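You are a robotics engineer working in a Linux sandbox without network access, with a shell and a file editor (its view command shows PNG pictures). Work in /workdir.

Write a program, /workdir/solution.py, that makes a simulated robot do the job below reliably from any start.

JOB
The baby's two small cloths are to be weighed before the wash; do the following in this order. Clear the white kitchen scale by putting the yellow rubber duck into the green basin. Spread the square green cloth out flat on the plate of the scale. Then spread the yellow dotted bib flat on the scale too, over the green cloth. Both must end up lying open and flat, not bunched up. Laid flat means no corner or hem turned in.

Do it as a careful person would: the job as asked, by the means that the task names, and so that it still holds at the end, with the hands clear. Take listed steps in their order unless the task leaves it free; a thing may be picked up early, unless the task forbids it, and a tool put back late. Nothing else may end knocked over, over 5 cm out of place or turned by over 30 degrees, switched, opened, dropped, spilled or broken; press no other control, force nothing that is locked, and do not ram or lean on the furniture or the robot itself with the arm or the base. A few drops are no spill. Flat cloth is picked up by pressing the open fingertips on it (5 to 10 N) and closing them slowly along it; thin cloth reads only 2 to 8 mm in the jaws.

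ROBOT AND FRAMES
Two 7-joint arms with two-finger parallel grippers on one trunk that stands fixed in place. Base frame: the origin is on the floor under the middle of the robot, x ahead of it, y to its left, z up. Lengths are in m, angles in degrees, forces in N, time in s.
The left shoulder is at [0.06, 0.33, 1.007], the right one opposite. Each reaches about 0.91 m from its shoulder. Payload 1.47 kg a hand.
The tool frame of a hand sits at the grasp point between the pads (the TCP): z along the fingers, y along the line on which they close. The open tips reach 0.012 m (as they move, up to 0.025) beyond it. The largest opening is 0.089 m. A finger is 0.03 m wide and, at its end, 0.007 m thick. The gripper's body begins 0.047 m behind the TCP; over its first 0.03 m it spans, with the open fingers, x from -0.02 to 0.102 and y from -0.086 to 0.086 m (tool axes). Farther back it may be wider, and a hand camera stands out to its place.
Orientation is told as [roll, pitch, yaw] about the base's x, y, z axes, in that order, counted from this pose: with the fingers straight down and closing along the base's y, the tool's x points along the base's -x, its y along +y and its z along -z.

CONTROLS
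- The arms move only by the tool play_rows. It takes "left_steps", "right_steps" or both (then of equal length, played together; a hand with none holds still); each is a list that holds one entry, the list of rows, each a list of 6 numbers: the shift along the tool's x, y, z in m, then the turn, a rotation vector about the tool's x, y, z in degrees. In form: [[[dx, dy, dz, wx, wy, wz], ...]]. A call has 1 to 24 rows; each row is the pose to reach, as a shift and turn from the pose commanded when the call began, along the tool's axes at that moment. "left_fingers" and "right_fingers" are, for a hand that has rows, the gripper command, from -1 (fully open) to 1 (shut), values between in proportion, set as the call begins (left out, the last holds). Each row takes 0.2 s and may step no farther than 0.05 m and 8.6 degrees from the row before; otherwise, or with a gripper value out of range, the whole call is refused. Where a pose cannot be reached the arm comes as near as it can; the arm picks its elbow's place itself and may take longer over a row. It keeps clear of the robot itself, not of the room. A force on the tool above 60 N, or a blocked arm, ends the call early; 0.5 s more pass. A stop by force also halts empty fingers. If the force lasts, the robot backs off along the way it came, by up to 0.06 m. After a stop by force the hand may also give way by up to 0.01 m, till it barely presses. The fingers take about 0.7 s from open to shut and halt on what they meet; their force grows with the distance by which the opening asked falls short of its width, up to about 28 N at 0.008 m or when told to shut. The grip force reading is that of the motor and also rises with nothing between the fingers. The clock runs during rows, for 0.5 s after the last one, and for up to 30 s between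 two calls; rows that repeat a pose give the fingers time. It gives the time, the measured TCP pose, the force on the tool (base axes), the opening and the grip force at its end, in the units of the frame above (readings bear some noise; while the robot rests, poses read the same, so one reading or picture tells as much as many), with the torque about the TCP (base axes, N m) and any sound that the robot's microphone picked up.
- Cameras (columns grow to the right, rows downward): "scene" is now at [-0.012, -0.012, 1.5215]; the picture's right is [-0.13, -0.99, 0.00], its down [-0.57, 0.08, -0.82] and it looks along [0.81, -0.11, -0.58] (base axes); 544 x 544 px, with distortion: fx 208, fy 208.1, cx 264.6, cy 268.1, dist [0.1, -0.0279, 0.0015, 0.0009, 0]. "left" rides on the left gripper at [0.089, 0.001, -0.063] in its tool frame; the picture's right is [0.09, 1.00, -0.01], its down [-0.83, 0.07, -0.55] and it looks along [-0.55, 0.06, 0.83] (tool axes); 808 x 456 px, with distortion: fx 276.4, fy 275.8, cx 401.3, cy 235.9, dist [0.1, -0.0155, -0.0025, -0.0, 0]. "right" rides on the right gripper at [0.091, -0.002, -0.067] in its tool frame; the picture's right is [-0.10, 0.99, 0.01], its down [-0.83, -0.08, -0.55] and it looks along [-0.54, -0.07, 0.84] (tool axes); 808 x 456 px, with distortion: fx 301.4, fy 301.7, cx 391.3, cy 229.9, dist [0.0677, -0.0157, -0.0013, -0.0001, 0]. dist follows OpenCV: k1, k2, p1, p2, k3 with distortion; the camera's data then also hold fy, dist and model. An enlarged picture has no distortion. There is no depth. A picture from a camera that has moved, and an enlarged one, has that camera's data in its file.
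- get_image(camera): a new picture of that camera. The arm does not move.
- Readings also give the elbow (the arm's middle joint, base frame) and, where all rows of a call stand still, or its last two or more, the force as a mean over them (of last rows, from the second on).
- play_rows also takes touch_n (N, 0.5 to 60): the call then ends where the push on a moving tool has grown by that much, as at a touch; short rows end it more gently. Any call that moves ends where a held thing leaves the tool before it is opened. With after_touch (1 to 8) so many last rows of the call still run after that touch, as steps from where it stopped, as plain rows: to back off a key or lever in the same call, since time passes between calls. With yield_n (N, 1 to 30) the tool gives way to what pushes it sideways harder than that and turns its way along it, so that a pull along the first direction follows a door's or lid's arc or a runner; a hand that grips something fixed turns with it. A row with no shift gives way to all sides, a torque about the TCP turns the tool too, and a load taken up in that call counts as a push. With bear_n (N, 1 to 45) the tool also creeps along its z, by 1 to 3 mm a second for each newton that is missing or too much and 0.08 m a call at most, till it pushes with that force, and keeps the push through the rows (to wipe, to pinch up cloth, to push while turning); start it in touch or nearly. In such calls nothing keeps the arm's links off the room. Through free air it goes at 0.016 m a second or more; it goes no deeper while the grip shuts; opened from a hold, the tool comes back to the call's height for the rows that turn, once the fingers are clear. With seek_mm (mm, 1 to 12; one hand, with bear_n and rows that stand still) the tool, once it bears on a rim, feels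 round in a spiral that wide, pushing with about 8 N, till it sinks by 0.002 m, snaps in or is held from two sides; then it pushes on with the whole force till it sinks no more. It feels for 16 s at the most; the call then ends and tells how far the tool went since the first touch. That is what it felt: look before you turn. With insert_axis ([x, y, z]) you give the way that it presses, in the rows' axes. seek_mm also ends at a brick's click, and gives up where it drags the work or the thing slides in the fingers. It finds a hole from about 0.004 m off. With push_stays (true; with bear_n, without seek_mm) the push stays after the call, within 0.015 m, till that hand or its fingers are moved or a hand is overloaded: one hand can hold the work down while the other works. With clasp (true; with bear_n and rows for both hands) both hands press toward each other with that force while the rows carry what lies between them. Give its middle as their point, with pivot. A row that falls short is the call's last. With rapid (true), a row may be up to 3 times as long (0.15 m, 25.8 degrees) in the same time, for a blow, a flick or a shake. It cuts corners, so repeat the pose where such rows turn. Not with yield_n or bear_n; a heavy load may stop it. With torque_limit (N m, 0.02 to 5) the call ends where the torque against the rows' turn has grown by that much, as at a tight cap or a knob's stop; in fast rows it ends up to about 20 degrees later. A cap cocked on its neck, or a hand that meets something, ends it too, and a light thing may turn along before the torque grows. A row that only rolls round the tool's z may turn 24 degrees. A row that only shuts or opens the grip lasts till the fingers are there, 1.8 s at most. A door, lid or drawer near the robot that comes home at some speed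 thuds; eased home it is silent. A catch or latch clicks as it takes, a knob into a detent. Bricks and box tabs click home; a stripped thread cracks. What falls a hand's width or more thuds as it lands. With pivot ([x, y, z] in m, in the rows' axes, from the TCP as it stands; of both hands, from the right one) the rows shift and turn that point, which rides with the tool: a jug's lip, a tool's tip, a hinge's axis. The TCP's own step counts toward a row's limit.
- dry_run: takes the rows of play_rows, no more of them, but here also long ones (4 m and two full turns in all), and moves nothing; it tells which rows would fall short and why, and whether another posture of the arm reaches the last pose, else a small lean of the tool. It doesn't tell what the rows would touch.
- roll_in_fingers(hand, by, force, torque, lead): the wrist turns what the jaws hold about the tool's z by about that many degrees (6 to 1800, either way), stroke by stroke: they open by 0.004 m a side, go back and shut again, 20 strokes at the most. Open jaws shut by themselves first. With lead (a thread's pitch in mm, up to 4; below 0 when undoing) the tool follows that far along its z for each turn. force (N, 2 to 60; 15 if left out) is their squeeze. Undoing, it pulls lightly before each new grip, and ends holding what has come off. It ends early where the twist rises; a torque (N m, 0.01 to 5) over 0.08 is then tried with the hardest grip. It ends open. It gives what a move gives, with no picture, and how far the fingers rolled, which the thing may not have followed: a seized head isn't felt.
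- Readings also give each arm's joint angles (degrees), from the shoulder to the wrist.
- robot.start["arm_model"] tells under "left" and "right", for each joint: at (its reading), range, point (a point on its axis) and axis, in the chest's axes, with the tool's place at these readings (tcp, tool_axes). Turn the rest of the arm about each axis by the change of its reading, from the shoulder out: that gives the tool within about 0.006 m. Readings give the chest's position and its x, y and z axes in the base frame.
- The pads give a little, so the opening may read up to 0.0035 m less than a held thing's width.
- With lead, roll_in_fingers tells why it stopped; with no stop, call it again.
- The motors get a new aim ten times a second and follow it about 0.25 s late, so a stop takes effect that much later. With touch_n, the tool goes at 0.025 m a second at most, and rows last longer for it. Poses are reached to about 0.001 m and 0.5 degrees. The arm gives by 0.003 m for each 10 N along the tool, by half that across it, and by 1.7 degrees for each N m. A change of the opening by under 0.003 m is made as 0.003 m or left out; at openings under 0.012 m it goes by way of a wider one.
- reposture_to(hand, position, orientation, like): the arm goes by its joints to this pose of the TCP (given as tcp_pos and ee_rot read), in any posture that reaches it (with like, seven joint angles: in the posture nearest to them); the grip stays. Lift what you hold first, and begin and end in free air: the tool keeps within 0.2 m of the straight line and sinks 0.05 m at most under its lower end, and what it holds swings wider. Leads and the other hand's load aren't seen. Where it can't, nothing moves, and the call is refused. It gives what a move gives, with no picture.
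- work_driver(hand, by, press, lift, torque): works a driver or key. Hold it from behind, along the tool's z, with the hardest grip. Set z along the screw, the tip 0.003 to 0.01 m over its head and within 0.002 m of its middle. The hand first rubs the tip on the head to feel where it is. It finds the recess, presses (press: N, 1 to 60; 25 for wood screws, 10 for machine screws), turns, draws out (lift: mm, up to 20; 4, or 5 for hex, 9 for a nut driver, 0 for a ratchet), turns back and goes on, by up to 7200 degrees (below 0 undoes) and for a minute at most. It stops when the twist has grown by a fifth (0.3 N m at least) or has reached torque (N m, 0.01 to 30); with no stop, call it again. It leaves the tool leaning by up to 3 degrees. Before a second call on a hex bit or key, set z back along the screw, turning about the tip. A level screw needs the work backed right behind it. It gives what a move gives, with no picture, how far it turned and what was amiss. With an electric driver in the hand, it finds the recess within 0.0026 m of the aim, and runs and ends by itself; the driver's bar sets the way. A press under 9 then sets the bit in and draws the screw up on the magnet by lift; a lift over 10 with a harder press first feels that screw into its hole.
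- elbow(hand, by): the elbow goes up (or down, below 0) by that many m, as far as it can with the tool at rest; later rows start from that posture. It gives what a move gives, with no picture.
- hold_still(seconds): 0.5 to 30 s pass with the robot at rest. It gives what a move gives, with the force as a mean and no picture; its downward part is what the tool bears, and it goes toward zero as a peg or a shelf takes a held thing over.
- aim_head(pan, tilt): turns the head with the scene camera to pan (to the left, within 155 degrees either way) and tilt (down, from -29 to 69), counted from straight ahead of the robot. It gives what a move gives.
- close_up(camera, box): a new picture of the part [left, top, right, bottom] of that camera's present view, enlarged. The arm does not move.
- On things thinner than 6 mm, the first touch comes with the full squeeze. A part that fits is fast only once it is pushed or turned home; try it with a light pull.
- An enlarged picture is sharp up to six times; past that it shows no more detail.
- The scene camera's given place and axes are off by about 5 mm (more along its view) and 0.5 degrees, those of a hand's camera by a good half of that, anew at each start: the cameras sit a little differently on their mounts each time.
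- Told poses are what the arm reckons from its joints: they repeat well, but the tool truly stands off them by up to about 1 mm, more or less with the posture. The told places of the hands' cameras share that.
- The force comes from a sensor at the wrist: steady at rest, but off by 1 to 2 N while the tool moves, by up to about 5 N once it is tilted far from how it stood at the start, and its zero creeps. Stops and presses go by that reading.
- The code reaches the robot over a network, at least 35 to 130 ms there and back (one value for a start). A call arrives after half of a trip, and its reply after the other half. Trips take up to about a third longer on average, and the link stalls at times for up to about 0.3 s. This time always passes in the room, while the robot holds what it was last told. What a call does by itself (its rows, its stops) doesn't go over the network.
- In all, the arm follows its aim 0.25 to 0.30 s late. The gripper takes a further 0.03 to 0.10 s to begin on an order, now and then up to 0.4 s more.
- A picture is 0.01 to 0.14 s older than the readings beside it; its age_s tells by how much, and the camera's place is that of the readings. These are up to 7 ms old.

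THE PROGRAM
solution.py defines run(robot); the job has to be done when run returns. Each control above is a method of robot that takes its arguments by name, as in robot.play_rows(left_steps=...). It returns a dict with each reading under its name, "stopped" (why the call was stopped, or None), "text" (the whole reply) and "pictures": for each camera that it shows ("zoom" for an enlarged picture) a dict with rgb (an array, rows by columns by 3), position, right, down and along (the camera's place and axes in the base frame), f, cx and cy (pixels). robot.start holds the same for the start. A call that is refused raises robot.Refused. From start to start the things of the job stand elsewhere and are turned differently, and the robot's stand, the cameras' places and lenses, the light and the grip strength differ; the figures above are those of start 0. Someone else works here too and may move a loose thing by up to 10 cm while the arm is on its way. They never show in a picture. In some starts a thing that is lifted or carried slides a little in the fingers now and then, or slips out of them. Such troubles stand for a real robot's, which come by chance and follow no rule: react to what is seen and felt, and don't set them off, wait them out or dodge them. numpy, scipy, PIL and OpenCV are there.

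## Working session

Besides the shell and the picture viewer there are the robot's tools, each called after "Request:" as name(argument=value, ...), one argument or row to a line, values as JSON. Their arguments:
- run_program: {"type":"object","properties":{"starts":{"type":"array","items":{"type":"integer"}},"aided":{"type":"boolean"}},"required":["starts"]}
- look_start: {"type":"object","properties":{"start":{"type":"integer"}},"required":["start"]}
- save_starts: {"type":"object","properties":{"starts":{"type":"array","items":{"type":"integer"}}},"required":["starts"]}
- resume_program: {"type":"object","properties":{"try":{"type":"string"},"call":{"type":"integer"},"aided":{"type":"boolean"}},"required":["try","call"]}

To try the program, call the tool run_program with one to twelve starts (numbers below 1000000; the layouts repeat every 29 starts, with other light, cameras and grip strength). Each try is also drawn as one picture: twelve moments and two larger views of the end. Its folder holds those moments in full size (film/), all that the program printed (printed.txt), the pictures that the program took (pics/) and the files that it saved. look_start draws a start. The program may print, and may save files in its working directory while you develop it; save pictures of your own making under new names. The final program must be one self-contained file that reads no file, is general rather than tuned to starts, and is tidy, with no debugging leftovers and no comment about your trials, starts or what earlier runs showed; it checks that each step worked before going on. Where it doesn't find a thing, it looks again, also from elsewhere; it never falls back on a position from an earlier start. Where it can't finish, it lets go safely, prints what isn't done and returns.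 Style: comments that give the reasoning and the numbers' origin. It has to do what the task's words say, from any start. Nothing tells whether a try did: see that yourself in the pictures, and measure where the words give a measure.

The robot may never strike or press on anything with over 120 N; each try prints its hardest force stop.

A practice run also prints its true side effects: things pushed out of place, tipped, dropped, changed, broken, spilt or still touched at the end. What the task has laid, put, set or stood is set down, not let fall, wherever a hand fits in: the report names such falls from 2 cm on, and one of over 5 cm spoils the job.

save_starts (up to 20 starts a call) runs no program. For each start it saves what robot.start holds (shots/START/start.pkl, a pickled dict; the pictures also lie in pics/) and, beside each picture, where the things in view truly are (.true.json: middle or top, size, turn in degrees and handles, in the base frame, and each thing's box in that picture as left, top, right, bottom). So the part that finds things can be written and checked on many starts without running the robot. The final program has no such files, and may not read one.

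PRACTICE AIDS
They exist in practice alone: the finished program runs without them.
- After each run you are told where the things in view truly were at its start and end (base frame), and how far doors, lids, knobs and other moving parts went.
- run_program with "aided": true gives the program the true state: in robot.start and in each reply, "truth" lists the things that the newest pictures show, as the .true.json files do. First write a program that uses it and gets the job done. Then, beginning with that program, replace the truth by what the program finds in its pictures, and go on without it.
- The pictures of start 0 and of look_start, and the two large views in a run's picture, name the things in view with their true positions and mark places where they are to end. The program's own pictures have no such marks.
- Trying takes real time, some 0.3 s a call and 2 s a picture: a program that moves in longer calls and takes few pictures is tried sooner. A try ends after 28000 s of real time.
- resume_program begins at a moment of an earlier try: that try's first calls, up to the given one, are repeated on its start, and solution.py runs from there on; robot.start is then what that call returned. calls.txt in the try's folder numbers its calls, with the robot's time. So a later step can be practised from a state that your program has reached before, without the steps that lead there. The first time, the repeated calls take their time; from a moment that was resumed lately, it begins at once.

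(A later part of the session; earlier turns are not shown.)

View /workdir/w/m_348010.png

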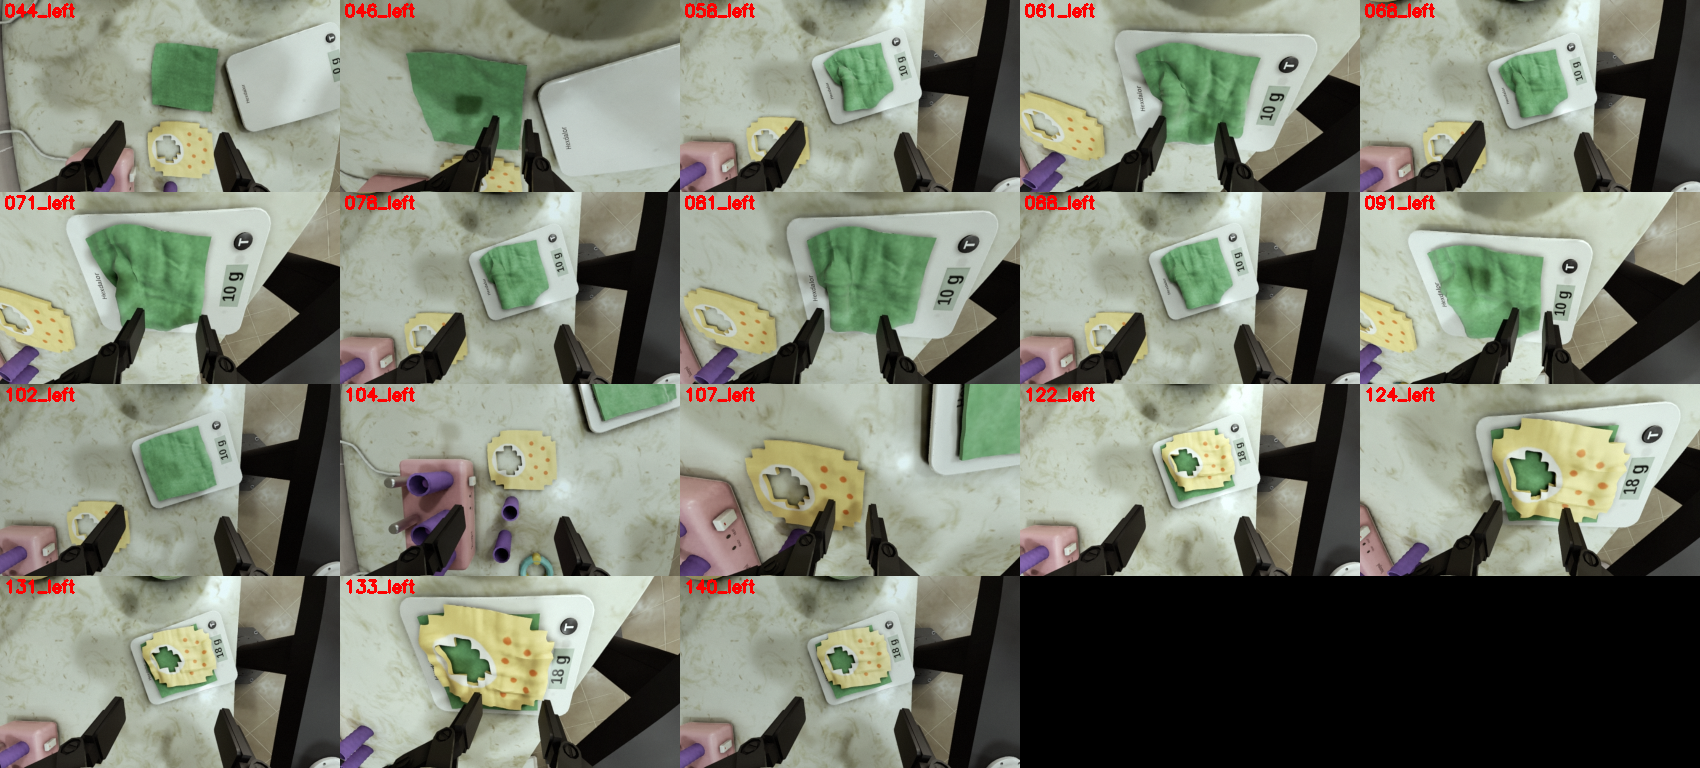

